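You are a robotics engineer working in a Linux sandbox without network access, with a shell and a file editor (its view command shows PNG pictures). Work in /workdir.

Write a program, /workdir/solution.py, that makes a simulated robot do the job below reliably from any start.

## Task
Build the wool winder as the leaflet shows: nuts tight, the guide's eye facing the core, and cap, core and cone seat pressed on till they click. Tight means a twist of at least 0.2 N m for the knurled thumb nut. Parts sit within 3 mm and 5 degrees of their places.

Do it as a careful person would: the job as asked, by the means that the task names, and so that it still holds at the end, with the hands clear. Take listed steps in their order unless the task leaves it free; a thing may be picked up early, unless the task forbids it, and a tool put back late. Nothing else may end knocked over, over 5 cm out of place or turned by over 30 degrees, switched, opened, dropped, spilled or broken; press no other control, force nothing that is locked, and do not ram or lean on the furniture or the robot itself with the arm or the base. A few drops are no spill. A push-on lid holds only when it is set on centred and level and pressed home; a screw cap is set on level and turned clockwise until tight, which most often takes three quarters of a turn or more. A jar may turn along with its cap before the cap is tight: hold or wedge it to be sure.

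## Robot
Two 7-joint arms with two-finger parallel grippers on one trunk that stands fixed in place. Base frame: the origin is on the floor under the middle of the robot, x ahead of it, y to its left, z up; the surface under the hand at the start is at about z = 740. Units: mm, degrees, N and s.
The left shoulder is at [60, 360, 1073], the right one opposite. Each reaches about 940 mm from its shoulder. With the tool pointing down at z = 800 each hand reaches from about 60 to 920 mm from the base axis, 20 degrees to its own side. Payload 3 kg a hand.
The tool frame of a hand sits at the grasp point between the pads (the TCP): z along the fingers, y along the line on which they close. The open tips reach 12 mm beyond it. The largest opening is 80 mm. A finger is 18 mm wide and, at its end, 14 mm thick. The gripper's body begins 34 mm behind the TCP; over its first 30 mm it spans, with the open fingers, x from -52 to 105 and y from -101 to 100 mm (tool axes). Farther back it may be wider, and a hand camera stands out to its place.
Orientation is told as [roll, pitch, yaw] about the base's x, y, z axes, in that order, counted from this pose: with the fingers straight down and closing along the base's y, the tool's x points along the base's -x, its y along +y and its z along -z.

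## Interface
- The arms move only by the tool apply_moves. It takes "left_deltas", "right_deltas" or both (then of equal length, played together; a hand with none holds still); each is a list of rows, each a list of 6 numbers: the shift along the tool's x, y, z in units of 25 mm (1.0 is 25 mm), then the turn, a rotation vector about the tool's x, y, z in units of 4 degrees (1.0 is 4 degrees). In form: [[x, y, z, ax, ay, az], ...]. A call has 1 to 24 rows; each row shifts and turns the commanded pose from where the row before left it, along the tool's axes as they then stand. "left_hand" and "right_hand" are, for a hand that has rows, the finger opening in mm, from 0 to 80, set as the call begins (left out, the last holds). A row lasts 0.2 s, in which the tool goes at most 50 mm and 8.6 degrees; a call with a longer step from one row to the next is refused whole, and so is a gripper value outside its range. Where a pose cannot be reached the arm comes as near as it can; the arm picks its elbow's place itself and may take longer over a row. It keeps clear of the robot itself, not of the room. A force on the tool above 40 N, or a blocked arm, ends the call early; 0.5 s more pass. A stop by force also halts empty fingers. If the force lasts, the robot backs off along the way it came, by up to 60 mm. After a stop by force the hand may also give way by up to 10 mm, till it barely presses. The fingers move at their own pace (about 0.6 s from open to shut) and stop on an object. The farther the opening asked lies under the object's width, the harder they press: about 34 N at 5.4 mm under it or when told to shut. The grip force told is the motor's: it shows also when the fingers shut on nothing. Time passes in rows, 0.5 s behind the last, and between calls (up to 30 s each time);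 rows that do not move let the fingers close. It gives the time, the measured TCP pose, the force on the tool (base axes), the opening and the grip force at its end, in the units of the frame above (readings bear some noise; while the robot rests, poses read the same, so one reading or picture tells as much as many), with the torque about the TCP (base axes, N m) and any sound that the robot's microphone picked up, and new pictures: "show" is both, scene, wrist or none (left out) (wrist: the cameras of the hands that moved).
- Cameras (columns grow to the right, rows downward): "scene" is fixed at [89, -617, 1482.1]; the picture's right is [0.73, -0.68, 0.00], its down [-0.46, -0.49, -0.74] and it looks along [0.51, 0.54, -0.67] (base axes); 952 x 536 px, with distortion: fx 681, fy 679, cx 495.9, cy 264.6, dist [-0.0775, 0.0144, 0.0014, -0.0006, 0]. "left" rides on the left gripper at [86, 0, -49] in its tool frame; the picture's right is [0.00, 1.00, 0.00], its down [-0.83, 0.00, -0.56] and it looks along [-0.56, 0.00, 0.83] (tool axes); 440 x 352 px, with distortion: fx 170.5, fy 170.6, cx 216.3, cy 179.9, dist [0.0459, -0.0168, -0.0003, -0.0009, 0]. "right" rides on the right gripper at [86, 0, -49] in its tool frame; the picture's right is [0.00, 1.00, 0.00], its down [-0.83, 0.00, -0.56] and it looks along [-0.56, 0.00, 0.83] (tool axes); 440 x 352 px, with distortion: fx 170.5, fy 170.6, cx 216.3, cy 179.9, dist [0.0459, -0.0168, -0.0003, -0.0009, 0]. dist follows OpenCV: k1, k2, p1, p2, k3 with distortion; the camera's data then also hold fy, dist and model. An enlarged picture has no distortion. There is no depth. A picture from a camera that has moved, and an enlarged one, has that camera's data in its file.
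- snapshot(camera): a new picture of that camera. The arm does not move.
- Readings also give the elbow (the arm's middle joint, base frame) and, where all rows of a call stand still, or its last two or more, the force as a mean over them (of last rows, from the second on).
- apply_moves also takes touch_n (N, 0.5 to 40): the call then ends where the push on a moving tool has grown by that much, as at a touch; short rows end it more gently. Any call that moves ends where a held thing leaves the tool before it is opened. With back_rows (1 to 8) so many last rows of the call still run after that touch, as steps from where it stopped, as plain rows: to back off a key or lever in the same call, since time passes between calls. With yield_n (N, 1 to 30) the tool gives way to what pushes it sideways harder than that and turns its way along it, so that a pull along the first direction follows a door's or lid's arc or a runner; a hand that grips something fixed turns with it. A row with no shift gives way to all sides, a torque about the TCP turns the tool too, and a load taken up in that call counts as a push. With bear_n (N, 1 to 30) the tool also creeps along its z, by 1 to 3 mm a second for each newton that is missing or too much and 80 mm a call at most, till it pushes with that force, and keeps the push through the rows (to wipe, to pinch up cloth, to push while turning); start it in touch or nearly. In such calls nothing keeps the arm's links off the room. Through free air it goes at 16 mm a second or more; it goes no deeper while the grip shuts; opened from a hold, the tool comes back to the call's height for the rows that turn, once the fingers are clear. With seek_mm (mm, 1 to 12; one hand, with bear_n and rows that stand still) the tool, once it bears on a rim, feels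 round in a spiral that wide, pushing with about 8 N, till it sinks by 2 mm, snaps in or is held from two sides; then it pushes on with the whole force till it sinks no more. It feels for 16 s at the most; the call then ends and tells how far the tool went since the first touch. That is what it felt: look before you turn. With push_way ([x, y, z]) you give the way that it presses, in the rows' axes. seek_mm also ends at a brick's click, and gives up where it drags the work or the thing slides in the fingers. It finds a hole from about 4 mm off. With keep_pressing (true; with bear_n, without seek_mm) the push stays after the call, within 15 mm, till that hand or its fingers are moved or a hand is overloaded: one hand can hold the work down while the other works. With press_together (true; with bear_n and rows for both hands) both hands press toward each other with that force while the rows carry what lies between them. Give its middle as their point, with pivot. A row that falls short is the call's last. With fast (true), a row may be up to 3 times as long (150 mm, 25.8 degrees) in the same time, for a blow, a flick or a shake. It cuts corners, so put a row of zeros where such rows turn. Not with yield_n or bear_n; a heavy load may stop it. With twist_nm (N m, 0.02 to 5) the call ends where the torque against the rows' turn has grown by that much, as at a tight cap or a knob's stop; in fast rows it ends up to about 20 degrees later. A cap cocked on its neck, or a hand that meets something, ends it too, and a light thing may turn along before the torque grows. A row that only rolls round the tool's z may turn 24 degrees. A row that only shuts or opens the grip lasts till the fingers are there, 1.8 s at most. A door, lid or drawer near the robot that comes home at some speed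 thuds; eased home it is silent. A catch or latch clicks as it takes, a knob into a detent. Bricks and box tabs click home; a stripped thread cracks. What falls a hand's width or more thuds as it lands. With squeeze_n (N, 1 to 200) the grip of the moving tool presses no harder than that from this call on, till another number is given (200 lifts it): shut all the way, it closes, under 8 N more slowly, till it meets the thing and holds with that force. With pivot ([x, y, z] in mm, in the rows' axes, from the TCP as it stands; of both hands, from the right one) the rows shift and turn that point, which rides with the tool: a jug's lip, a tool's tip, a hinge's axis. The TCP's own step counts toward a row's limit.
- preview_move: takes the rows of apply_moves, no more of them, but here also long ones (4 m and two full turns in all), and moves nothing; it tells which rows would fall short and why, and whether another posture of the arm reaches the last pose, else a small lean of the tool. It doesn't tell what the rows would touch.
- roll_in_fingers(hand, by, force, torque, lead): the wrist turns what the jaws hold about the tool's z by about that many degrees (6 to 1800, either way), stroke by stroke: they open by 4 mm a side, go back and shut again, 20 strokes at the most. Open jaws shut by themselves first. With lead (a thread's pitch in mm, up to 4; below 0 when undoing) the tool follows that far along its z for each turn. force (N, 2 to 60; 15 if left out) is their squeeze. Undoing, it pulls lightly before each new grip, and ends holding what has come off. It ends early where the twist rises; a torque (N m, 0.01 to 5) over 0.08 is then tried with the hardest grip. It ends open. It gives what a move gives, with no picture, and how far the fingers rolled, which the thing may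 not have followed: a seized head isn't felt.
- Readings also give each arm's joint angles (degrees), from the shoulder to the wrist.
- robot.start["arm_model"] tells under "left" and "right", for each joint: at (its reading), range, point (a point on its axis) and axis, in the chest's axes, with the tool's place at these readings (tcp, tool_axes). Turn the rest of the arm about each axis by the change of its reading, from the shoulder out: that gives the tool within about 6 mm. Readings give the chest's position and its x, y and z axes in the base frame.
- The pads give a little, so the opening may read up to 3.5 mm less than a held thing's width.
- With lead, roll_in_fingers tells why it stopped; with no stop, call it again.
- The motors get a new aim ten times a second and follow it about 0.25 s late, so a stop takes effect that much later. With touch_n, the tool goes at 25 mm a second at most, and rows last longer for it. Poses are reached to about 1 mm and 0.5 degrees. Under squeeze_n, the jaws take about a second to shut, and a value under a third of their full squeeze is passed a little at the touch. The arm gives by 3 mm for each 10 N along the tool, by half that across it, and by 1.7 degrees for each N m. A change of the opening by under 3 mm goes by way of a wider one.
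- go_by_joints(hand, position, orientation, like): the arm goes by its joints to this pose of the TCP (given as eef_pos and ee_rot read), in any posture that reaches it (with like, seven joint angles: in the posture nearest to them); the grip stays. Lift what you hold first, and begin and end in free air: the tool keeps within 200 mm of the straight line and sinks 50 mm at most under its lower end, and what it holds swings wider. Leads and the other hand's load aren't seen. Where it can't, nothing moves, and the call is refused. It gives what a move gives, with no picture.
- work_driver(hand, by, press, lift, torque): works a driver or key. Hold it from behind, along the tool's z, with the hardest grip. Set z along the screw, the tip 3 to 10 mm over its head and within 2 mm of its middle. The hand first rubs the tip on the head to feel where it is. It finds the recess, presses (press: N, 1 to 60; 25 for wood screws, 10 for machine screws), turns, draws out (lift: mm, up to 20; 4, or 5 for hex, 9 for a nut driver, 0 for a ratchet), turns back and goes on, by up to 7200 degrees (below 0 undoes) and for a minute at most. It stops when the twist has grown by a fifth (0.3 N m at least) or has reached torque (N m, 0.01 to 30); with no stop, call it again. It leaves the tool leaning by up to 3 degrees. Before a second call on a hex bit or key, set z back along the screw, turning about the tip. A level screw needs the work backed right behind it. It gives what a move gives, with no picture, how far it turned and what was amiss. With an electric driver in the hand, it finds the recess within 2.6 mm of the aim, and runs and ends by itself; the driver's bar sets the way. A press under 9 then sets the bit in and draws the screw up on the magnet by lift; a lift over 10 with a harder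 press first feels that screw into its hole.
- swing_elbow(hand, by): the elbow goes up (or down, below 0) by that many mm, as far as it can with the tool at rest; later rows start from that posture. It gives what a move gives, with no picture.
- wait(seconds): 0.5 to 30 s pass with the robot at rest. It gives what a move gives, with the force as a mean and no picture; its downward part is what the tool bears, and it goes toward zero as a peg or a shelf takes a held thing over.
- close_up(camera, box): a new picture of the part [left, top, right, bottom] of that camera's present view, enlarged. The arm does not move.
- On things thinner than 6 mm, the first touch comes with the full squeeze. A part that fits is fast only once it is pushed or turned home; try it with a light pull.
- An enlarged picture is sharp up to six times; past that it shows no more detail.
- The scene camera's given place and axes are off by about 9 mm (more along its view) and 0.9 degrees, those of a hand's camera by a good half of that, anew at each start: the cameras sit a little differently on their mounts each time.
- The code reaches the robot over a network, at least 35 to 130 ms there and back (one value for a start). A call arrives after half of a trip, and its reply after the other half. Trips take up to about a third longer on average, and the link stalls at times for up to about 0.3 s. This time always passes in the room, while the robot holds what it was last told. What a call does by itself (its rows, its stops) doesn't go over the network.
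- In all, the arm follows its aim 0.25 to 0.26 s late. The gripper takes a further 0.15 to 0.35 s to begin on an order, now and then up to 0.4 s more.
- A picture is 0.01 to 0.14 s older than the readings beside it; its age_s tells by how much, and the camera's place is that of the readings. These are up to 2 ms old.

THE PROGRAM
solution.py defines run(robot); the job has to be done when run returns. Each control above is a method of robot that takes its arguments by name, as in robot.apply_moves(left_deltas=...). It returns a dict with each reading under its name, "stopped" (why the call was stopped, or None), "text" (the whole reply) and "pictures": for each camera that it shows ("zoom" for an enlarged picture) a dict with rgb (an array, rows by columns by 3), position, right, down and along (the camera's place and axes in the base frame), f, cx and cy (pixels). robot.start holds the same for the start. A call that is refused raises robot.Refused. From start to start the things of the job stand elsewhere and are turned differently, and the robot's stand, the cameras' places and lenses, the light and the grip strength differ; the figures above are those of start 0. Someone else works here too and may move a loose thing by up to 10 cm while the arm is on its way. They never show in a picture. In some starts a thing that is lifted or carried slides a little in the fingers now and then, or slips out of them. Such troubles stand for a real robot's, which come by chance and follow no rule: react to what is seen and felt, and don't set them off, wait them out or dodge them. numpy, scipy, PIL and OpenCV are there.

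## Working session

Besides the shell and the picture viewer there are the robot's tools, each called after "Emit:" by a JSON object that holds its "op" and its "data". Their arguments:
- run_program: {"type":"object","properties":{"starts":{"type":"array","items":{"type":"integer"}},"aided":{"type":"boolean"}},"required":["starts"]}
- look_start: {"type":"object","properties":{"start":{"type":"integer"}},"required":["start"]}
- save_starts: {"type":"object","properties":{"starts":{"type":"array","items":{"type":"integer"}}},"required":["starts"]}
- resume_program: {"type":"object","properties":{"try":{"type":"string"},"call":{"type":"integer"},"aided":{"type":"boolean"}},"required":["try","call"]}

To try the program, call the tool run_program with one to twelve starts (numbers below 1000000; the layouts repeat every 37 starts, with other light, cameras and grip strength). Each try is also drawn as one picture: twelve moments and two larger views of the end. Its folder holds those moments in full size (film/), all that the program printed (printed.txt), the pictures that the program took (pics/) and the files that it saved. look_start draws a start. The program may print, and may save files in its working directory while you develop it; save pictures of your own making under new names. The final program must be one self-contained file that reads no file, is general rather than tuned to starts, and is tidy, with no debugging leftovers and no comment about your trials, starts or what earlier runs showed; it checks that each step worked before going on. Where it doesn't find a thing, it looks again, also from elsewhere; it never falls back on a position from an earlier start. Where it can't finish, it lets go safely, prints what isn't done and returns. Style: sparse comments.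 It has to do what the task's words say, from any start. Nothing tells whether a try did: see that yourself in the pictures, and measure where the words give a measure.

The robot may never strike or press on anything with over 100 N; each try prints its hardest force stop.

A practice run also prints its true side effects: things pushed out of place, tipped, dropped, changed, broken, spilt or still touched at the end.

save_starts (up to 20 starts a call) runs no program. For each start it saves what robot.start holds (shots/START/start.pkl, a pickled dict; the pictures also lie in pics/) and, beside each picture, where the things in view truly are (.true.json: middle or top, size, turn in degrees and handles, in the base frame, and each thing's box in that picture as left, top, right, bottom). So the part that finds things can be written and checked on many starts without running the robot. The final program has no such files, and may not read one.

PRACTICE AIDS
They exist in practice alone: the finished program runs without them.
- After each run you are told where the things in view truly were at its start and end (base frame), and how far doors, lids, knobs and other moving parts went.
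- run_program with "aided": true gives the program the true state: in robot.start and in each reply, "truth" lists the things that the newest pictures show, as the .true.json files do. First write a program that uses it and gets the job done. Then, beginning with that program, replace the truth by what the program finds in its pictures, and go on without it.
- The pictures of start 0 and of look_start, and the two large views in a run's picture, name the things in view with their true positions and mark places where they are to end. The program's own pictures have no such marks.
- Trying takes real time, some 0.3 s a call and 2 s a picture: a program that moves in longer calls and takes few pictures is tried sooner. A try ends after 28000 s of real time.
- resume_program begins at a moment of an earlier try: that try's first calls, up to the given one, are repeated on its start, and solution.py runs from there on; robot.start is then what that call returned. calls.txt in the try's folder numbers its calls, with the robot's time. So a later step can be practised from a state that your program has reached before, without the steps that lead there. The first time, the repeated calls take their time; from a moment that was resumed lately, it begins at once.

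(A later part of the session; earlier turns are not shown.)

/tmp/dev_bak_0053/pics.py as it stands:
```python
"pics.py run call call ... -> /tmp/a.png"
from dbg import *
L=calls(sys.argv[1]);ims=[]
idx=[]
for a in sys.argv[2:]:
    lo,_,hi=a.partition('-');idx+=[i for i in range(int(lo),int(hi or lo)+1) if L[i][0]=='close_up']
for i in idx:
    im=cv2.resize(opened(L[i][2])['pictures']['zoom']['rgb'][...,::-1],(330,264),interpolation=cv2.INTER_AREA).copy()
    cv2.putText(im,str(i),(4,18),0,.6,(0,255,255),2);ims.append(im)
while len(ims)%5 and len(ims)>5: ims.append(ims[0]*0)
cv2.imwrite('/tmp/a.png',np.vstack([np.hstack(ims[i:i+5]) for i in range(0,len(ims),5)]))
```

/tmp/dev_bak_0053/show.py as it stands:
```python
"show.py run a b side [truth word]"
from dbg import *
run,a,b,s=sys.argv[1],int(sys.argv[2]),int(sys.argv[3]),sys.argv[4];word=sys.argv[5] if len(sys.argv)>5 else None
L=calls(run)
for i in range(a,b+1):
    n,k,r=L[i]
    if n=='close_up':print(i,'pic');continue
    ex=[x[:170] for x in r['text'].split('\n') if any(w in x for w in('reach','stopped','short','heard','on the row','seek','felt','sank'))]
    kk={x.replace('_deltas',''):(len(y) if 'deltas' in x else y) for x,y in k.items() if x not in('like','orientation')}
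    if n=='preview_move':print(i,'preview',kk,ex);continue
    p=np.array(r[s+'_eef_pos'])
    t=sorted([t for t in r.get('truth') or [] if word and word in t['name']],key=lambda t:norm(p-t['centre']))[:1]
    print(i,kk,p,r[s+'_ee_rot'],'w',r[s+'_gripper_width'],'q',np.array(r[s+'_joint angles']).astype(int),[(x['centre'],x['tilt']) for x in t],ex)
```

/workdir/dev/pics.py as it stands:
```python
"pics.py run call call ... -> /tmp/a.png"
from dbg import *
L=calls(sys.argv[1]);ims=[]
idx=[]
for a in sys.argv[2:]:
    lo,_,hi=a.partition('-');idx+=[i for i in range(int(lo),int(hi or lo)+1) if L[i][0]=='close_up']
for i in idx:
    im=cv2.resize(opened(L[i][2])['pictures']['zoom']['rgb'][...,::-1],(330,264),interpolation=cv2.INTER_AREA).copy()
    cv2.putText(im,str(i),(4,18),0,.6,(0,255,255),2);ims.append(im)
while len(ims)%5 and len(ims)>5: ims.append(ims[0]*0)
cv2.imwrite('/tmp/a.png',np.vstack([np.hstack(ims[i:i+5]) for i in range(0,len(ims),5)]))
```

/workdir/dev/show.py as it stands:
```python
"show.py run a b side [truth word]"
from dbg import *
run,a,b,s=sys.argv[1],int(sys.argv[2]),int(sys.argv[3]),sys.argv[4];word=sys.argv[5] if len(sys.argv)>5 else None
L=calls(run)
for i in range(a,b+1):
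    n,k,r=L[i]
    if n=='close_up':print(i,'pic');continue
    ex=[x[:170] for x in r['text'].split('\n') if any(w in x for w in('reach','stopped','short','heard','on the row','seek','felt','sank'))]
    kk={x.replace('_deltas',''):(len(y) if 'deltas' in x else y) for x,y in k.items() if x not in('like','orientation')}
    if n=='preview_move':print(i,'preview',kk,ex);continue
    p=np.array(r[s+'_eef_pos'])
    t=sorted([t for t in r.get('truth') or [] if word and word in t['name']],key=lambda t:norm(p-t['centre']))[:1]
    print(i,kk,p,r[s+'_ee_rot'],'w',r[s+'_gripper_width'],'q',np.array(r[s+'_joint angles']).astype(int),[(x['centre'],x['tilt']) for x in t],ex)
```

View /tmp/a.png

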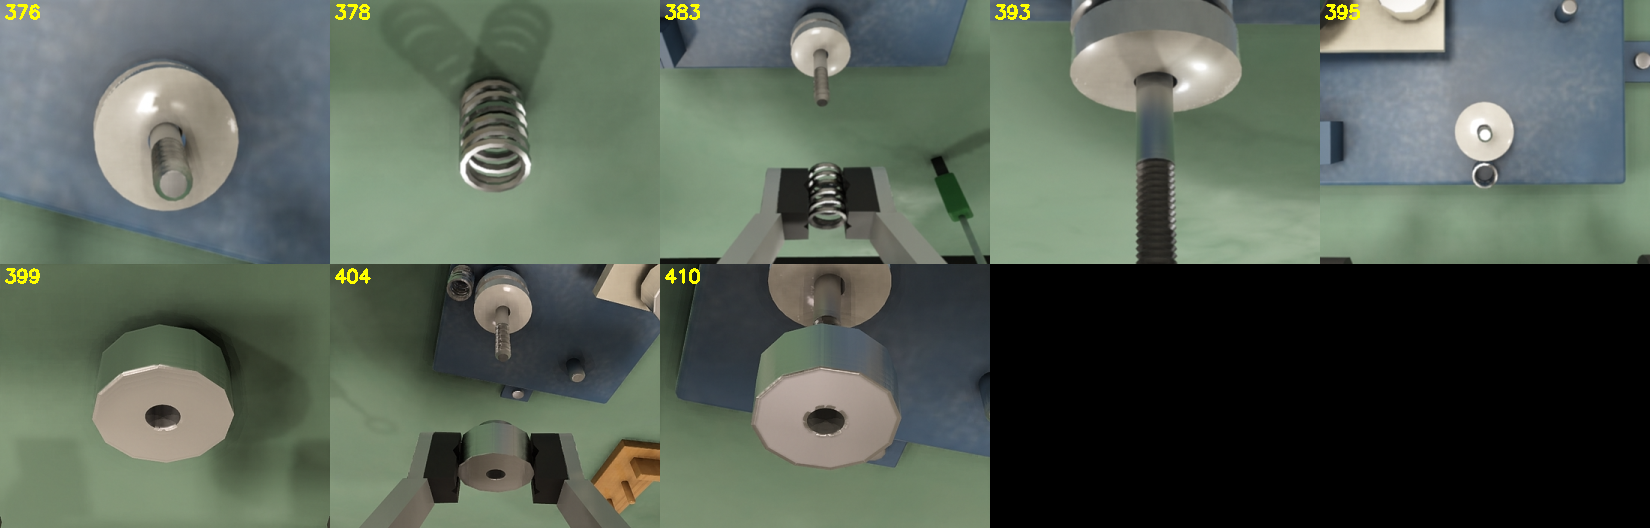

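```bash
cd /workdir/dev && export OMP_NUM_THREADS=1 OPENBLAS_NUM_THREADS=1 && sed -n '1,/^\[112 /p' /workdir/runs/019_start6/notes.txt | cut -c1-150 | grep -v "base shift"; python show.py 019_start6 52 82 left yellow | cut -c1-220;python show.py 019_start6 106 112 left cover | cut -c1-220; python pics.py 019_start6 55-80 106-117
```

```text
[35 58s] study ((crank 0.79)) [ 593.07 -353.31  763.19] [-0.34  0.19  0.92]
[35 58s] == fit white gear
[38 80s] examine white gear ((white gear 0.8)) [-1.4   0.78  0.25]
[38 80s] grasp left white gear tcp in part [ 0.  0. 33.] lean 0.0 roll (478.23 -13.09) q7 -0.8
[41 85s]   shut 21.4 error [-0.21 -2.69 -0.44] force [-0.2  0.8  0.1]
[43 89s]   load (0.59 0.53) [ 0.12 -0.38 -0.78] [ 0.05 -0.16 -0.2 ]
[47 96s]   lowered 0.76 force [0.8 0.7 0.3] off [-0.64  0.23]
[50 98s]   verify white gear 0.82 [-0.19 -0.24  0.67] turn -0.16
[50 98s] == fit yellow gear
[52 102s] examine yellow gear ((yellow gear 0.8)) [0.55 0.26 0.12]
[52 102s] grasp left yellow gear tcp in part [ 0.  0. 25.] lean 0.0 roll (326.12 -6.49) q7 7.2
[55 106s]   shut 17.2 error [ 0.97 -1.55 -1.02] force [ 0.3 -0.5  0.4]
[57 110s]   load (0.68 0.62) [ 0.2  -0.26 -0.81] [-0.04  0.32  0.48]
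[57 110s]   verify white gear 0.93 [-0.19  0.47  0.2 ] turn -19.96
[60 115s]   lowered 0.66 force [-1.3  1.9  3.1] off [ 0.26 -0.23]
[63 118s]   verify yellow gear 0.77 [ 0.04 -0.12  0.57] turn 0.11
[63 118s] == fit orange gear
[65 121s] examine orange gear ((orange gear 0.69)) [ 0.63 -0.02 -0.  ]
[65 121s] grasp left orange gear tcp in part [-0. -0. 30.] lean 16.0 roll (679.04 -12.7) q7 2.3
[68 125s]   shut 21.2 error [-2.4  -0.03 -0.1 ] force [-0.7  0.  -0.6]
[70 128s]   load (0.56 0.48) [ 0.1 -0.6 -1.1] [-0.14  0.34  0.32]
[70 128s]   verify yellow gear 0.74 [-0.2  -0.23  0.24] turn -0.02
[74 131s]   lowered 41.89 force [-0.2  0.   0.3] off [-0.45  0.69]
[75 135s]   sought 0.6 force [0.6 0.2 0.5] off [-0.51  0.51] clock: 135.3
[78 138s]   verify orange gear 0.66 [ 0.43 -0.32  0.41] turn 11.73
[78 138s] == fit spacer
[80 141s] examine spacer ((spacer 0.81) (axle cap 0.49) (tension spring 0.26)) [ 0.74 -0.1  -0.07]
[80 141s] grasp left spacer tcp in part [ 0.  0. 22.] lean 0.0 roll (414.02 -49.56) q7 -26.6
[83 146s]   shut 15.0 error [ 1.64  1.33 -0.39] force [-0.7 -0.4  0.9]
[85 148s]   load (0.8 0.74) [-0.18  0.01 -0.54] [-0.24  1.11 -0.  ]
[88 153s]   lowered 0.41 force [-0.5  0.   4.7] off [ 0.23 -0.05]
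[91 156s]   verify spacer 0.46 [ 0.28 -0.1  -0.19] turn 0.0
[91 156s] == fit spacer
[93 159s] examine spacer ((spacer 0.77) (axle cap 0.5) (tension spring 0.2)) [-0.39 -0.37  0.01]
[93 159s] grasp left spacer tcp in part [ 0.  0. 22.] lean 0.0 roll (406.2 -54.67) q7 -36.6
[96 163s]   shut 15.0 error [0.41 0.55 0.59] force [ 0.4 -0.3  0.1]
[98 167s]   load (0.86 0.8) [-0.03 -0.35 -0.37] [-0.08  0.56  0.  ]
[100 170s]   lowered 47.03 force [-0.1  0.3  1.2] off [ 1.35 -0.12]
[101 176s]   sought 0.13 force [0.3 0.9 0.6] off [ 0.37 -1.92] clock: 176.0
[104 178s]   verify spacer 0.67 [ 1.09 -2.08  0.03] turn 0.0
[104 178s] == fit gear cover
[106 183s] examine gear cover ((gear cover 0.93)) [-1.68  1.52  0.08]
[106 183s] grasp left gear cover tcp in part [48.  0. 10.] lean 0.0 roll (671.89 -80.11) q7 -68.3
[109 188s]   shut 51.5 error [-0.28  0.95  1.67] force [-0.4  0.2 -0.5]
[111 191s]   load (0.79 0.76) [0.73 0.02 3.87] [ 0.01 -0.69  0.09]
[111 191s]   verify white gear 0.69 [0.87 0.22 0.01] turn 24.15
[111 191s]   verify yellow gear 0.05 [ 0.08  0.04 -0.07] turn 1.44
[111 191s]   verify orange gear 0.46 [ 0.18 -0.36  0.49] turn -5.87
[111 191s]   verify spacer 0.75 [ 1.1   1.19 -0.08] turn -0.0
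[112 193s] TROUBLE Slipped('the gear cover left the fingers') ((left [628.1  53.8 843.4] stopped in row 3 (left hand): the held thing left the tool; t
52 pic
53 {'left': 2, 'left_hand': 30.0} [444.5 256.5 792.3] [-0.2, 0.0, -21.3] w 29.9 q [-11  15  20 154 -24  12  11] [([444.0, 256.0, 751.0], 0)] []
54 {'left': 6, 'touch_n': 12} [445.3 254.2 764.1] [-0.2, 0.0, -21.3] w 29.9 q [ -6  21  14 151 -32   9  18] [([444.0, 256.0, 751.0], 0)] []
55 {'left': 1, 'squeeze_n': 200, 'left_hand': 0.0} [445.2 254.2 764.1] [-0.2, 0.0, -21.3] w 17.2 q [ -6  21  14 151 -32   9  18] [([443.0, 255.0, 751.0], 0)] []
56 {'left': 17} [706.4  13.9 819. ] [-0.3, -0.1, -37.7] w 17.2 q [ 10  54  24  78 -24  52   2] [([705.0, 15.0, 806.0], 0)] []
57 pic
58 {'left': 3} [675.2  39.1 812.9] [-0.3, -0.2, -37.7] w 17.2 q [  5  48  25  90 -26  46   4] [([674.0, 40.0, 800.0], 0)] []
59 {'left': 1} [673.4  38.9 814.9] [0.1, -0.4, -37.4] w 17.2 q [  6  47  25  91 -26  46   5] [([672.0, 40.0, 802.0], 0)] []
60 {'left': 10, 'touch_n': 7.0} [673.8  39.  778. ] [0.1, -0.4, -37.4] w 17.2 q [  7  51  23  90 -27  43   5] [([672.0, 40.0, 765.0], 0)] []
61 {'left': 1, 'left_hand': 29.2} [673.8  39.  778. ] [0.1, -0.4, -37.4] w 28.9 q [  7  51  23  90 -27  43   5] [([672.0, 40.0, 765.0], 0)] []
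62 {'left': 3} [674.1  39.6 820.9] [0.1, -0.4, -37.4] w 28.9 q [  6  47  25  91 -25  46   4] [([672.0, 40.0, 765.0], 0)] []
63 pic
64 {'left': 8, 'left_hand': 50.0} [814.  101.8 812. ] [0.3, -16.0, -27.6] w 50.1 q [  3  59  20  72 -24  35   2] [([672.0, 40.0, 765.0], 0)] []
65 pic
66 {'left': 2, 'left_hand': 34.0} [815.7  99.1 795.8] [-0.2, -16.0, -29.2] w 34.4 q [  3  62  21  70 -23  35   0] [([672.0, 40.0, 765.0], 0)] []
67 {'left': 6, 'touch_n': 12} [820.8  95.3 770. ] [-0.2, -16.0, -29.2] w 34.4 q [  5  67  20  65 -23  35   0] [([672.0, 40.0, 765.0], 0)] []
68 {'left': 1, 'squeeze_n': 200, 'left_hand': 0.0} [820.7  95.3 769.9] [-0.2, -16.0, -29.2] w 21.2 q [  5  67  20  65 -23  35   0] [([672.0, 40.0, 765.0], 0)] []
69 {'left': 9} [693.2 -10.4 836.7] [-0.1, -16.2, -29.6] w 21.2 q [ 11  45  20  94 -28  27  18] [([672.0, 40.0, 765.0], 0)] []
70 pic
71 {'left': 2} [668.7   3.5 830.5] [-0.7, -16.4, -29.5] w 21.2 q [ 10  42  20 101 -29  23  19] [([672.0, 40.0, 765.0], 0)] []
72 {'left': 1} [670.3   3.9 829.3] [-0.1, -16.3, -29.1] w 21.2 q [ 11  42  19 101 -29  23  20] [([672.0, 40.0, 765.0], 0)] []
73 {'left': 1} [670.6   5.1 829.9] [-0.1, -16.4, -29.7] w 21.2 q [ 11  42  19 101 -29  23  19] [([672.0, 40.0, 765.0], 0)] []
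74 {'left': 13, 'touch_n': 7.0} [670.3   5.1 824.9] [-0.2, -16.3, -29.6] w 21.2 q [ 11  43  19 101 -29  23  19] [([672.0, 40.0, 765.0], 0)] ["stopped in row 3 (left hand): the force on the tool changed by as much as was 
75 {'left': 2, 'bear_n': 10, 'seek_mm': 4, 'push_way': [0.28139400790713476, 0.003971956788967322, 0.9595840952585792]} [670.    5.  783.6] [-0.1, -16.8, -29.6] w 21.2 q [ 13  47  16  99 -31  19  21] [([672.0, 40.0, 765.
76 {'left': 1, 'left_hand': 33.2} [670.2   5.  783.6] [-0.1, -16.8, -29.6] w 33.0 q [ 13  47  16  99 -31  19  21] [([672.0, 40.0, 765.0], 0)] []
77 {'left': 3} [659.5  11.4 823.6] [-0.1, -16.8, -29.6] w 33.0 q [ 11  41  18 104 -29  20  20] [([672.0, 40.0, 775.0], 0)] []
78 pic
79 {'left': 10, 'left_hand': 50.0} [499.2 148.8 804.1] [0.0, 0.1, -75.0] w 50.3 q [-10  24  31 137 -31  24 -26] [([672.0, 40.0, 775.0], 0)] []
80 pic
81 {'left': 2, 'left_hand': 28.0} [502.8 149.7 789.6] [0.0, 0.1, -74.9] w 28.1 q [ -8  27  29 136 -34  23 -25] [([672.0, 40.0, 775.0], 0)] []
82 {'left': 6, 'touch_n': 12} [503.  151.5 761.6] [-0.1, 0.1, -74.9] w 28.1 q [ -6  31  26 134 -39  21 -21] [([672.0, 40.0, 775.0], 0)] []
106 pic
107 {'left': 1, 'left_hand': 64.2} [807.4 281.6 792.7] [0.1, 0.0, -86.1] w 63.6 q [-10  60  25  69 -27  54 -67] [([808.0, 282.0, 757.0], 0)] []
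108 {'left': 6, 'touch_n': 12} [807.4 281.4 765.8] [0.1, 0.0, -86.1] w 63.6 q [-10  63  24  68 -27  53 -67] [([808.0, 282.0, 757.0], 0)] []
109 {'left': 1, 'squeeze_n': 200, 'left_hand': 0.0} [807.7 282.1 765.8] [0.1, 0.1, -86.1] w 51.5 q [-10  64  24  68 -27  53 -67] [([808.0, 281.0, 757.0], 0)] []
110 {'left': 14} [596.7  53.5 842.8] [-0.3, 0.0, -90.1] w 51.2 q [ -1  35  33 110 -28  41 -42] [([597.0, 53.0, 829.0], 1)] []
111 pic
112 {'left': 4} [628.1  53.8 843.4] [0.0, 0.4, -90.2] w 0.0 q [  0  39  31 104 -28  44 -44] [([620.0, 51.0, 771.0], 3)] ['stopped in row 3 (left hand): the held thing left the tool; the commanded pose is now the measured
```

View /tmp/a.png

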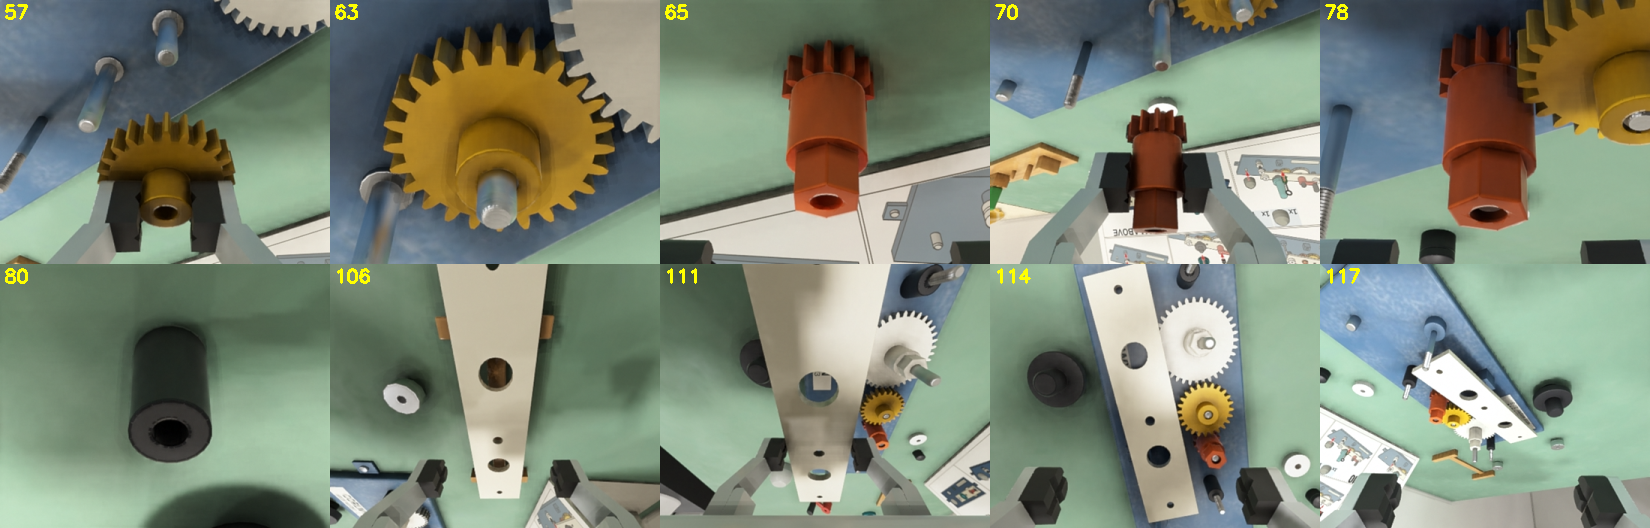

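```bash
cd /workdir/dev; wc -l m_*.py; cat m_job.py | sed -n 1,420p
```

```text
   219 m_arm.py
   225 m_geo.py
   692 m_job.py
   200 m_models.py
   278 m_vision.py
   500 m_world.py
  2114 total


# ---------------------------------------------------------------- grips

Grips = namedtuple('Grips', 'p R width cost')
Move = namedtuple('Move', 'arm grip width goal seat then', defaults=(None, None, None))
LEANS = (0, 8, 16, 24, 32, 40, 48, 56, 65, 75, 90, 105, 120, 135, 150, 165, 180)
SLACK = 12.0
NUT_GRIP = 17.0
TIGHT = 0.23
ROCKING = (-12, 12)
PATIENCE = 14


@functools.lru_cache(None)
def grips_of(kind):
    """All the tool poses, in the part's frame, in which the pads hold it and nothing else meets it."""
    cloud, columns = thinned(kind.cloud, 4.5), []
    for rank, hold in enumerate(kind.holds):
        heights = np.arange(hold.z0 - 8, hold.z1 + 9, np.clip((hold.z1 - hold.z0) // 5, 1, 3))
        lean, z, off = (x.ravel() for x in np.meshgrid(np.unique(np.outer((1, -1), LEANS))[1:], heights, (0, 4, 7, 10)))
        R = Rotation.from_euler('y', lean[:, None], degrees=True).as_matrix() @ TOOL_DOWN
        p = np.c_[off * np.sign(lean), 0 * z, z]
        line = (at_height(np.zeros((40, 2)), 0) + np.outer(np.linspace(hold.z0, hold.z1, 40), UP) - p[:, None]) @ R
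        contact = ((abs(line[..., 0]) < 7.5) & (abs(line[..., 2] - 1.75) < 8.75)).mean(1) * (hold.z1 - hold.z0)
        cost = 1.5 * rank + np.maximum(min(hold.z1 - hold.z0, 13) - contact, 0) / 5 + off / 8
        cost -= 0.01 * (z - hold.z1) * np.cos(np.radians(lean))
        keep = (contact > 3.2) & ((off == 0) | (abs(abs(lean) - 90) < 70))
        p, R, cost, free = p[keep], R[keep], cost[keep], None
        for angle in hold.turns:
            at, Q = Pose([*hold.at, 0], rot_z(angle))(p), rot_z(angle) @ R
            if free is None or not kind.round:
                x, y, z = ((cloud - at[:, None]) @ Q).transpose(2, 0, 1)
                free = ~((abs(x) < 11) & (z < 13) & (abs(y) > hold.width / 2 + 1.2)
                         | (z < np.where(abs(x) < 26, -31, -42)) & (x > -60)).any(1)
                hiding = ((x > 25) & (z < -25) & (abs(y) < 12)).any(1)
            columns.append((at[free], Q[free], np.full(free.sum(), hold.width), (cost + 2 * hiding)[free]))
    return Grips(*map(np.concatenate, zip(*columns)))


def lean_of(R):
    return np.degrees(np.arccos(np.clip(-R[..., 2, 2], -1, 1)))


class Planner:
    """Chooses an arm and a grip with which a thing can be taken where it lies and let go at one of some goals."""

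    TIPS = np.array([(x, y, 12) for x in (-9, 9) for y in (-14, -1, 1, 14)], float)
    BODY = np.array([(x, y, -34) for x in (-22, 22) for y in (-100, -50, 0, 50, 100)] + [(115, 0, -44)], float)

    def __init__(self, world, thing, *without):
        self.world, self.thing = world, thing
        self.grips, self.terrain = grips_of(thing.kind), world.terrain(thing, *without)

    def costs(self, arm, pose, index, lean=58.0, give=0.0):
        p, R = pose(self.grips.p[index]), pose.R @ self.grips.R[index]
        cost = np.where(lean_of(R) < lean, (lean_of(R) / 18) ** 2 + arm.strain(p, R, give), np.inf)
        easy = np.isfinite(cost)
        tips = self.TIPS + np.sign(self.TIPS * [0, 1, 0]) * (self.grips.width[index][easy, None, None] + SLACK) / 2
        points = np.concatenate([tips, np.broadcast_to(self.BODY, (len(tips), *self.BODY.shape))], 1)
        gap = self.terrain.gap(points @ R[easy].transpose(0, 2, 1) + p[easy, None])
        cost[easy] += np.where(gap > 0.9, np.maximum(3 - gap, 0) / 3, np.inf)
        return cost, arm.posture(p, R)[1]

    def taking(self, arm, pose, give=0.0):
        """The costs of all grips on the thing where it lies, more for those like one that has failed."""
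        cost, roll = self.costs(arm, pose, slice(None), give=give)
        easy = np.isfinite(cost)
        p, R = pose(self.grips.p[easy]), pose.R @ self.grips.R[easy]
        gap = self.terrain.gap(arm.wrist(p, R), True) if easy.any() else 0
        cost[easy] += np.where(gap > 0, np.maximum(25 - gap, 0) / 8, np.inf)
        for miss in self.world.misses:
            cost[easy] += 2 * ((R * miss.R).sum((1, 2)) > 2.75) * (np.linalg.norm(p - miss.p, axis=1) < 30)
        return cost, roll

    def clear(self, arm, tool, width):
        cloud, way = hand_cloud(min(width + SLACK, 80)), [backed(tool, by) for by in (0, 13, 40)]
        return (self.terrain.gap(arm.wrist(*stacked(way)), True).min() > 0
                and all(self.terrain.gap(pose(cloud)) > 0.9 for pose in way))

    def choose(self, arms, goals, lean=58.0, limit=99.0, give=0.0, start=None):
        """The cheapest move; goals are poses with their own costs."""
        grips, start, tried = self.grips, start or self.thing.pose, {}
        taking = [self.taking(arm, start, give) for arm in arms]
        for bound in (1.5, 4.0, 30.0):
            rows = []
            for a, (arm, (cost, roll)) in enumerate(zip(arms, taking)):
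                index = np.flatnonzero(cost + grips.cost < bound)
                here = arm.posture(arm.aim.p, arm.aim.R)[1]
                first = (cost + grips.cost + abs(roll - here) / 250)[index] + norm(arm.aim.p - start.p) / 1500
                for g, (goal, extra) in enumerate(goals):
                    last, end = self.costs(arm, goal, index, lean)
                    total = first + last + extra + abs(end - roll[index]) / 150
                    rows.append(np.c_[total, np.full((len(index), 2), (a, g)), index][total < limit])
            rows = np.vstack(rows)
            for total, *choice in rows[rows[:, 0].argsort()]:
                a, g, i = map(int, choice)
                if total > bound + 2.5 or len(tried) > 2500:
                    break
                grip, width = Pose(grips.p[i], grips.R[i]), grips.width[i]
                for key, tool in (((a, i), start @ grip), ((a, i, g), goals[g][0] @ grip)):
                    if key not in tried:
                        tried[key] = self.clear(arms[a], tool, width)
                    if not tried[key]:
                        break
                else:
                    tools = [start @ grip, goals[g][0] @ grip]
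                    if self.reaches(arms[a], tools, tried):
                        return Move(arms[a], grip.inv, width, goals[g][0])
        return None

    def choose_pair(self, arms):
        """A move in which one hand takes the thing and the other then takes it over, from its top."""
        grips, start, tried, options = self.grips, self.thing.pose, {}, []
        upright = np.flatnonzero(lean_of(grips.R) < 10)
        upright = upright[grips.cost[upright].argsort()][:400]
        for arm in arms:
            cost = self.taking(arm, start)[0] + grips.cost
            order = cost.argsort()[:np.isfinite(cost).sum()]
            sorts = np.c_[grips.p[order, 2], grips.R[order, 2, 2], grips.R[order, 2, 0], grips.width[order]]
            for i in order[np.sort(np.unique(sorts.round(2), axis=0, return_index=True)[1])][:60]:
                first, width = Pose(grips.p[i], grips.R[i]), grips.width[i]
                if self.clear(arm, start @ first, width):
                    cloud = first(np.r_[fingers(width).cloud(4), fingers(width).corners, PALM.cloud(20)])
                    for k in upright:
                        second = Pose(grips.p[k], grips.R[k])
                        bodies = fingers(grips.width[k]), fingers(grips.width[k] + SLACK), PALM
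                        if all(body.distance(second.inv(cloud)).min() > 3.2 for body in bodies):
                            then = Move(self.world.other(arm), second.inv, grips.width[k])
                            options.append((cost[i] + grips.cost[k], Move(arm, first.inv, width, then=then)))
                            break
        return next((move for _, move in sorted(options, key=lambda option: option[0])
                     if self.reaches(move.arm, [start @ move.grip.inv], tried)), None)

    def place(self, arm, goals):
        """The cheapest goal for a thing that is held already."""
        options = []
        for goal, extra in goals:
            tool = goal @ arm.grip.inv
            cost = extra + arm.strain(tool.p, tool.R) + arm.effort(tool)
            if np.isfinite(cost) and self.clear(arm, tool.raised(6), arm.held_width):
                options.append((cost, goal))
        return min(options, key=lambda option: option[0])[1] if options else None

    def reaches(self, arm, tools, tried):
        for tool in tools:
            key = (arm.side, *np.round(tool.p / 15), *np.round(tool.R.ravel() * 8))
            if key not in tried and (lean_of(tool.R) > 20 or arm.strain(tool.p, tool.R) > 1):
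                self.world.park(self.world.other(arm))
                tried[key] = arm.would_reach(tool.raised(60), tool)
            if not tried.get(key, True):
                return False
        return True


# ---------------------------------------------------------------- the job

class Job:
    def __init__(self, robot):
        self.robot, self.world, self.seats = robot, World(robot), leaflet_steps()
        self.last_seen, self.tries = {}, 0
        self.failures = Trouble, robot.Refused, ValueError, cv2.error

    def seated(self, kind):
        return next(seat.thing for seat in self.seats if seat.kind is kind)

    def spot(self, seat):
        return self.world.base.pose @ Pose([*seat.at, seat.height])

    def turns(self, seat):
        """The first of the turns about the upright in which a part fits its seat, and the step between them."""
        kind = seat.kind
        if kind not in KEYED:
            return 0, 15 if kind.round else kind.period
        mate, step = KEYED[kind]
        yaw = self.seated(mate).pose.yaw - self.world.base.pose.yaw
        return (180 - step * (0.5 + yaw / TOOTH[mate]) if kind in TOOTH else yaw), step

    def goals(self, seat):
        kind, (first, step) = seat.kind, self.turns(seat)
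        poses = [self.spot(seat).raised(seat.drop) @ Pose(R=rot_z(first + a)) for a in range(0, 360, step)]
        if kind.flips and seat.thing is None:
            poses += [pose @ Pose(UP * kind.height, turn([180, 0, 0])) for pose in poses]
        return [(pose, (kind is CRANK) * angle_between(pose.R[:, 0], -self.world.base.pose.R[:, 0]) / 60)
                for pose in poses]

    def free_spots(self, thing, rest=None, tilts=(0,)):
        """Poses in which a thing could be let go on the bare table, where both arms reach."""
        kind, terrain = thing.kind, self.world.terrain(thing)
        if kind is COVER:
            stand = self.world.parts(STAND)[0].pose.raised(14)
            return [(stand @ Pose([u, 0, 0], rot_z(a)) @ flip, 0) for u, a in ((0, 0), (96, 180))
                    for flip in (Pose(), Pose(UP * kind.height, turn([180, 0, 0])))]
        room = cv2.distanceTransform((terrain.near < TABLE + 1).view(np.uint8), cv2.DIST_L2, 3) * terrain.cell
        spots = at_height(list(itertools.product(range(380, 720, 20), range(-300, 301, 20))), TABLE)
        inside = [cv2.pointPolygonTest(np.float32(self.world.table), tuple(spot[:2]), True) for spot in spots]
        spare = np.minimum(room[terrain.cells(spots)], inside) - np.ptp(kind.corners, axis=0).max() / 2
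        far = np.max([np.linalg.norm(spots - arm.shoulder, axis=1) for arm in self.world.arms], 0)
        cost = (np.maximum(55 - spare, 0) / 10 + np.maximum(far - 770, 0) / 15 + 99 * (spare < 12)
                + np.linalg.norm(spots - thing.centre, axis=1) / 400)
        if thing.hinders:
            cost += np.maximum(400 - np.linalg.norm(spots - thing.hinders.centre, axis=1), 0) / 20
        goals = []
        for _ in range(3):
            i = cost.argmin()
            for yaw, tilt, flip in itertools.product(range(0, 360, 30), tilts, (0, 180)[:1 + kind.flips]):
                pose = kind.resting(rot_z(yaw) @ turn([0, tilt + flip, 0]) @ (kind.rests[0] if rest is None else rest))
                goals.append((pose.shifted((spots[i] - pose(kind.middle)) * [1, 1, 0]), cost[i] - cost.min()))
            cost[np.linalg.norm(spots - spots[i], axis=1) < 90] += 50
        return goals

    # finding

    def forget(self, thing):
        self.last_seen[thing.kind] = thing.centre
        if thing.seat:
            thing.seat.thing, thing.seat.done = None, False
        self.world.things.remove(thing)

    def loose(self, kind):
        """A thing of this kind that is yet to be fitted."""
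        world = self.world
        for effort in range(5):
            things = [thing for thing in world.parts() if thing.seat is None and kind in thing.scores]
            if things:
                return max(things, key=lambda thing: thing.scores[kind] - max(thing.scores.values())
                           - 0.001 * norm(thing.centre - world.base.centre) / 100)
            for thing in world.parts():
                if thing.seat is None and thing.kind in alikes(kind) and effort:
                    self.forget(thing)
            note('search', kind.name, effort)
            world.search(kind, self.last_seen.pop(kind, None), effort)
        raise Trouble(f'no {kind.name} is in sight')

    # taking and letting go

    def plan(self, thing, seat, arms):
        """A move straight to the seat or, failing that, to a spot from which it is easier."""
        planner = Planner(self.world, thing)
        move = seat and planner.choose(arms, self.goals(seat), 1.0 if seat.finish == 'screw' else 34.0, 12.0)
        if move:
            return move._replace(seat=seat)
        kind, spots = thing.kind, self.free_spots(thing)
        rocking = self.free_spots(thing, tilts=ROCKING) if kind in (SPACER, CAP, SPRING, NUT) else spots
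        return (planner.choose(arms, spots) or planner.choose(arms, spots, give=45.0) or planner.choose(arms, rocking)
                or planner.choose_pair(arms) or self.detour(planner, arms, rocking))

    def detour(self, planner, arms, upright):
        """A move that lays a fallen thing where it can be stood up."""
        thing = planner.thing
        rests = [turn([0, a, 0]) for a in (90, -90)] if thing.kind.round else [thing.pose.R]
        for pose, _ in (goal for rest in rests for goal in self.free_spots(thing, rest)):
            tilted = [pose.turned(pose.R[:, 1] * a, pose(thing.kind.middle)) for a in ROCKING * thing.kind.round]
            move = planner.choose(arms, [(pose, 0)] + [(goal.raised(1.5), 3) for goal in tilted])
            if move and planner.choose(self.world.arms, upright, start=pose):
                return move
        return planner.choose(arms, self.free_spots(thing, thing.pose.R))

    def make_room(self, thing):
        """Moves away a loose part that keeps the hands from a thing; tells whether there was one."""
        world, spots = self.world, self.free_spots(thing)
        for other in sorted(world.parts(), key=lambda other: norm(other.centre - thing.centre))[1:]:
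            if not other.seat and norm(other.centre - thing.centre) < 280:
                if Planner(world, thing, other).choose(world.arms, spots):
                    other.hinders = thing
                    self.put_aside(other)
                    return True
        return False

    def put_aside(self, thing):
        move = self.take(thing)
        if move:
            self.set_down(move.arm, move.goal)

    def take(self, thing, seat=None):
        """Takes a thing for a seat; gives the move, or None if the thing turns out to be of another kind."""
        world, kind = self.world, seat.kind if seat else thing.kind
        for _ in range(3):
            if not world.lies_plainly(thing) and not thing.views and not world.study(thing):
                break
            if kind not in thing.scores:
                return None
            thing.kind = kind
            move = self.plan(thing, seat, world.arms)
            if move is None:
                if seat and self.make_room(thing):
                    continue
                break
            world.travel(move.arm, backed(thing.pose @ move.grip.inv, 42), max(move.width + SLACK + 8, 50))
            if world.examine(move.arm.look(thing.corners, 13), thing):
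                move = thing.kind is kind and self.plan(thing, seat, [move.arm])
                if move:
                    return self.grasp(thing, move)
            elif thing.views or not world.study(thing):
                break
        self.forget(thing)
        raise Trouble(f'the {kind.name} could not be taken')

    def grasp(self, thing, move):
        arm, tool = move.arm, thing.pose @ move.grip.inv
        note('grasp', arm.side, thing.kind.name, 'tcp in part', move.grip.inv.p, 'lean', lean_of(tool.R), 'roll',
             arm.posture(tool.p, tool.R), 'q7', arm.joints[6])
        if norm(tool.inv(arm.aim.p)[:2]) > 3 or norm(turn_of(tool.R.T @ arm.aim.R)) > 4:
            self.world.travel(arm, backed(tool, 42), move.width + SLACK)
        arm.rebase()
        arm.go(backed(tool, 28), move.width + SLACK, mm=14)
        thing.views, thing.taken_from = [], thing.pose
        self.close_on(thing, move)
        if thing.seat:
            thing.seat.thing, thing.seat.done, thing.seat = None, False, None
        return move

    def close_on(self, thing, move):
        arm, pose = move.arm, thing.pose
        tool = pose @ move.grip.inv
        self.world.misses.append(tool)
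        touched = not arm.go(tool, mm=5, touch_n=12)
        if norm(arm.pose.p - tool.p) > 6 or touched and tool.inv(arm.pose.p)[2] < -1.5:
            raise Trouble(f'the arm met something at the {thing.kind.name}')
        if touched:
            arm.go(backed(arm.pose, 1))
        arm.pause(opening=0, squeeze_n=200)
        note('  shut', arm.width, 'error', arm.pose.p - tool.p, 'force', arm.force)
        if not max(move.width - 5, 2) < arm.width < move.width + 1.8:
            arm.pause(opening=move.width + SLACK)
            raise Trouble(f'the fingers did not get the {thing.kind.name}')
        self.world.misses.pop()
        arm.load, arm.held_width = thing, arm.width
        arm.grip = move.grip.shifted((arm.pose.inv(pose.p) - move.grip.p) * [1, 0, 1])

    def feel_load(self, arm, view):
        """Fits how the load sits in the fingers."""
        kind, tool = arm.load.kind, view.hand[1]
        pose = tool @ arm.grip
        self.world.shade([view], arm.load)
        fits = []
        for poses, radius in (([pose], 2.5), ([pose.turned(tool.R[:, 1] * a, tool.p) for a in range(-24, 25, 4)], 9.0)):
            start = snap(view, kind, poses, radius, tool.R.T[::2])
            found = refine([view], kind, start, (2, 0.25, 0.8, 0.3, 1.2, 1.5 if kind.round else 0.7), tool.R)
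            fits.append((support([view], kind, found) - 0.06 * len(fits), found))
        fit, found = max(fits, key=lambda entry: entry[0])
        note('  load', [round(float(f), 2) for f, _ in fits], (found(kind.middle) - pose(kind.middle)) @ tool.R,
             turn_of(found.R @ pose.R.T) @ tool.R)
        if fit > 0.3 * kind.clarity:
            arm.grip, arm.load.pose = tool.inv @ found, found

    def bring(self, arm, pose):
        """Moves the load to a pose nearby, making up for what the arm lacks."""
        tool = pose @ arm.grip.inv
        arm.go(tool, mm=20)
        for _ in range(2):
            if norm((arm.pose.p - tool.p)[:2]) > 0.45 or norm(turn_of(tool.R.T @ arm.pose.R)) > 0.5:
                arm.rebase()
                arm.go(tool)

    def lower(self, arm, height, force=7.0):
        """Lowers the load's middle to a height or till it touches; gives how much is left."""
        arm.go(arm.aim.raised(height - arm.load.centre[2]), mm=4, touch_n=force)
        return arm.load.centre[2] - height

    def let_go(self, arm, back=42.0):
        arm.load = None
        arm.pause(opening=arm.held_width + SLACK)
        arm.go(backed(arm.pose, back), mm=20)

    def set_down(self, arm, goal=None):
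        thing = arm.load
        goal = goal or Planner(self.world, thing).place(arm, self.free_spots(thing)) or thing.taken_from
        self.world.travel(arm, goal.raised(15) @ arm.grip.inv)
        self.feel_load(arm, arm.look(thing.corners))
        self.bring(arm, goal.raised(10))
        left = self.lower(arm, goal(thing.kind.middle)[2] - 4, 4.0)
        note('set down', thing.kind.name, left - 4, thing.centre)
        self.let_go(arm)
        thing.pose = goal.shifted((thing.centre - goal(thing.kind.middle)) * [1, 1, 0])

    def meet(self, arm, seconds, opening, apart=0.0):
        """Brings the hands face to face over the table; seconds are the other one's choices in this one's frame."""
        world, other, terrain, options = self.world, self.world.other(arm), self.world.terrain(), []
        for second in seconds:
            cloud = thinned(np.r_[hand_cloud(arm.width), arm.grip(arm.load.kind.cloud), second(hand_cloud(80))], 11)
            facing = swing(unit(UP - second.axis), [0, -arm.sign, 0])
            for x, y, spin in itertools.product((430, 500, 570), (-100, 0, 100), range(0, 360, 30)):
                tool = Pose([x, y, TABLE], turn([0, spin, 0]) @ facing)
                tool = tool.raised(20 - terrain.gap(tool(cloud), True))
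                tools = (tool, backed(tool @ second, apart))
                cost = sum(20 * hand.strain(pose.p, pose.R) + 12 * hand.effort(pose) + lean_of(pose.R)
                           for hand, pose in zip((arm, other), tools))
                options.append((cost + tool.p[2], tools))
        for cost, (tool, second) in sorted(options, key=lambda option: option[0])[:40]:
            if np.isfinite(cost) and arm.would_reach(tool) and other.would_reach(backed(second, 60), second):
                note('meeting', tool.p, tool.axis, tool.R[:, 0], second.p, second.axis, second.R[:, 0])
                world.travel(other, backed(second, 60 * bool(apart)), opening, alone=False)
                return world.travel(arm, tool, alone=False)
        raise Trouble('the hands cannot meet')

    def hand_over(self, giver, move):
        """Turns a thing over by passing it to the other hand."""
        thing, taker = giver.load, move.arm
        self.meet(giver, [giver.grip @ move.grip.inv], move.width + SLACK, 40)
        self.feel_load(giver, giver.look(thing.corners))
        taker.rebase()
        taker.go(backed(thing.pose @ move.grip.inv, 28), mm=14)
        self.close_on(thing, move)
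        self.let_go(giver, 90)

    # fitting

    def aim(self, arm, seat, goal, check=True):
        """Looks past the load at its seat and the parts there, and gives the pose in which it will fit."""
        world, thing, kind = self.world, arm.load, seat.kind
        tool = goal.raised(seat.entry + 11 - seat.height - seat.drop) @ arm.grip.inv
        way, spare = (world.base.pose.R[:, 1], 50) if kind is COVER else (unit(tool.R[:, 0] * [1, 1, 0]), 16)
        aside = tool.shifted(-way * (((goal(kind.corners) - goal.p) @ way).max() + spare))
        usable = np.isfinite(arm.strain(aside.p, aside.R)) and world.terrain().gap(
            aside(np.r_[hand_cloud(arm.width), arm.grip(kind.cloud)])) > 4
        world.travel(arm, aside if usable else tool)
        beneath = [other for other in self.seats if other.thing and not self.locked(other) and seat.covers(other)
                   and (kind is COVER or other.at == seat.at)]
        top = self.spot(seat).raised(seat.entry - seat.height).p
```

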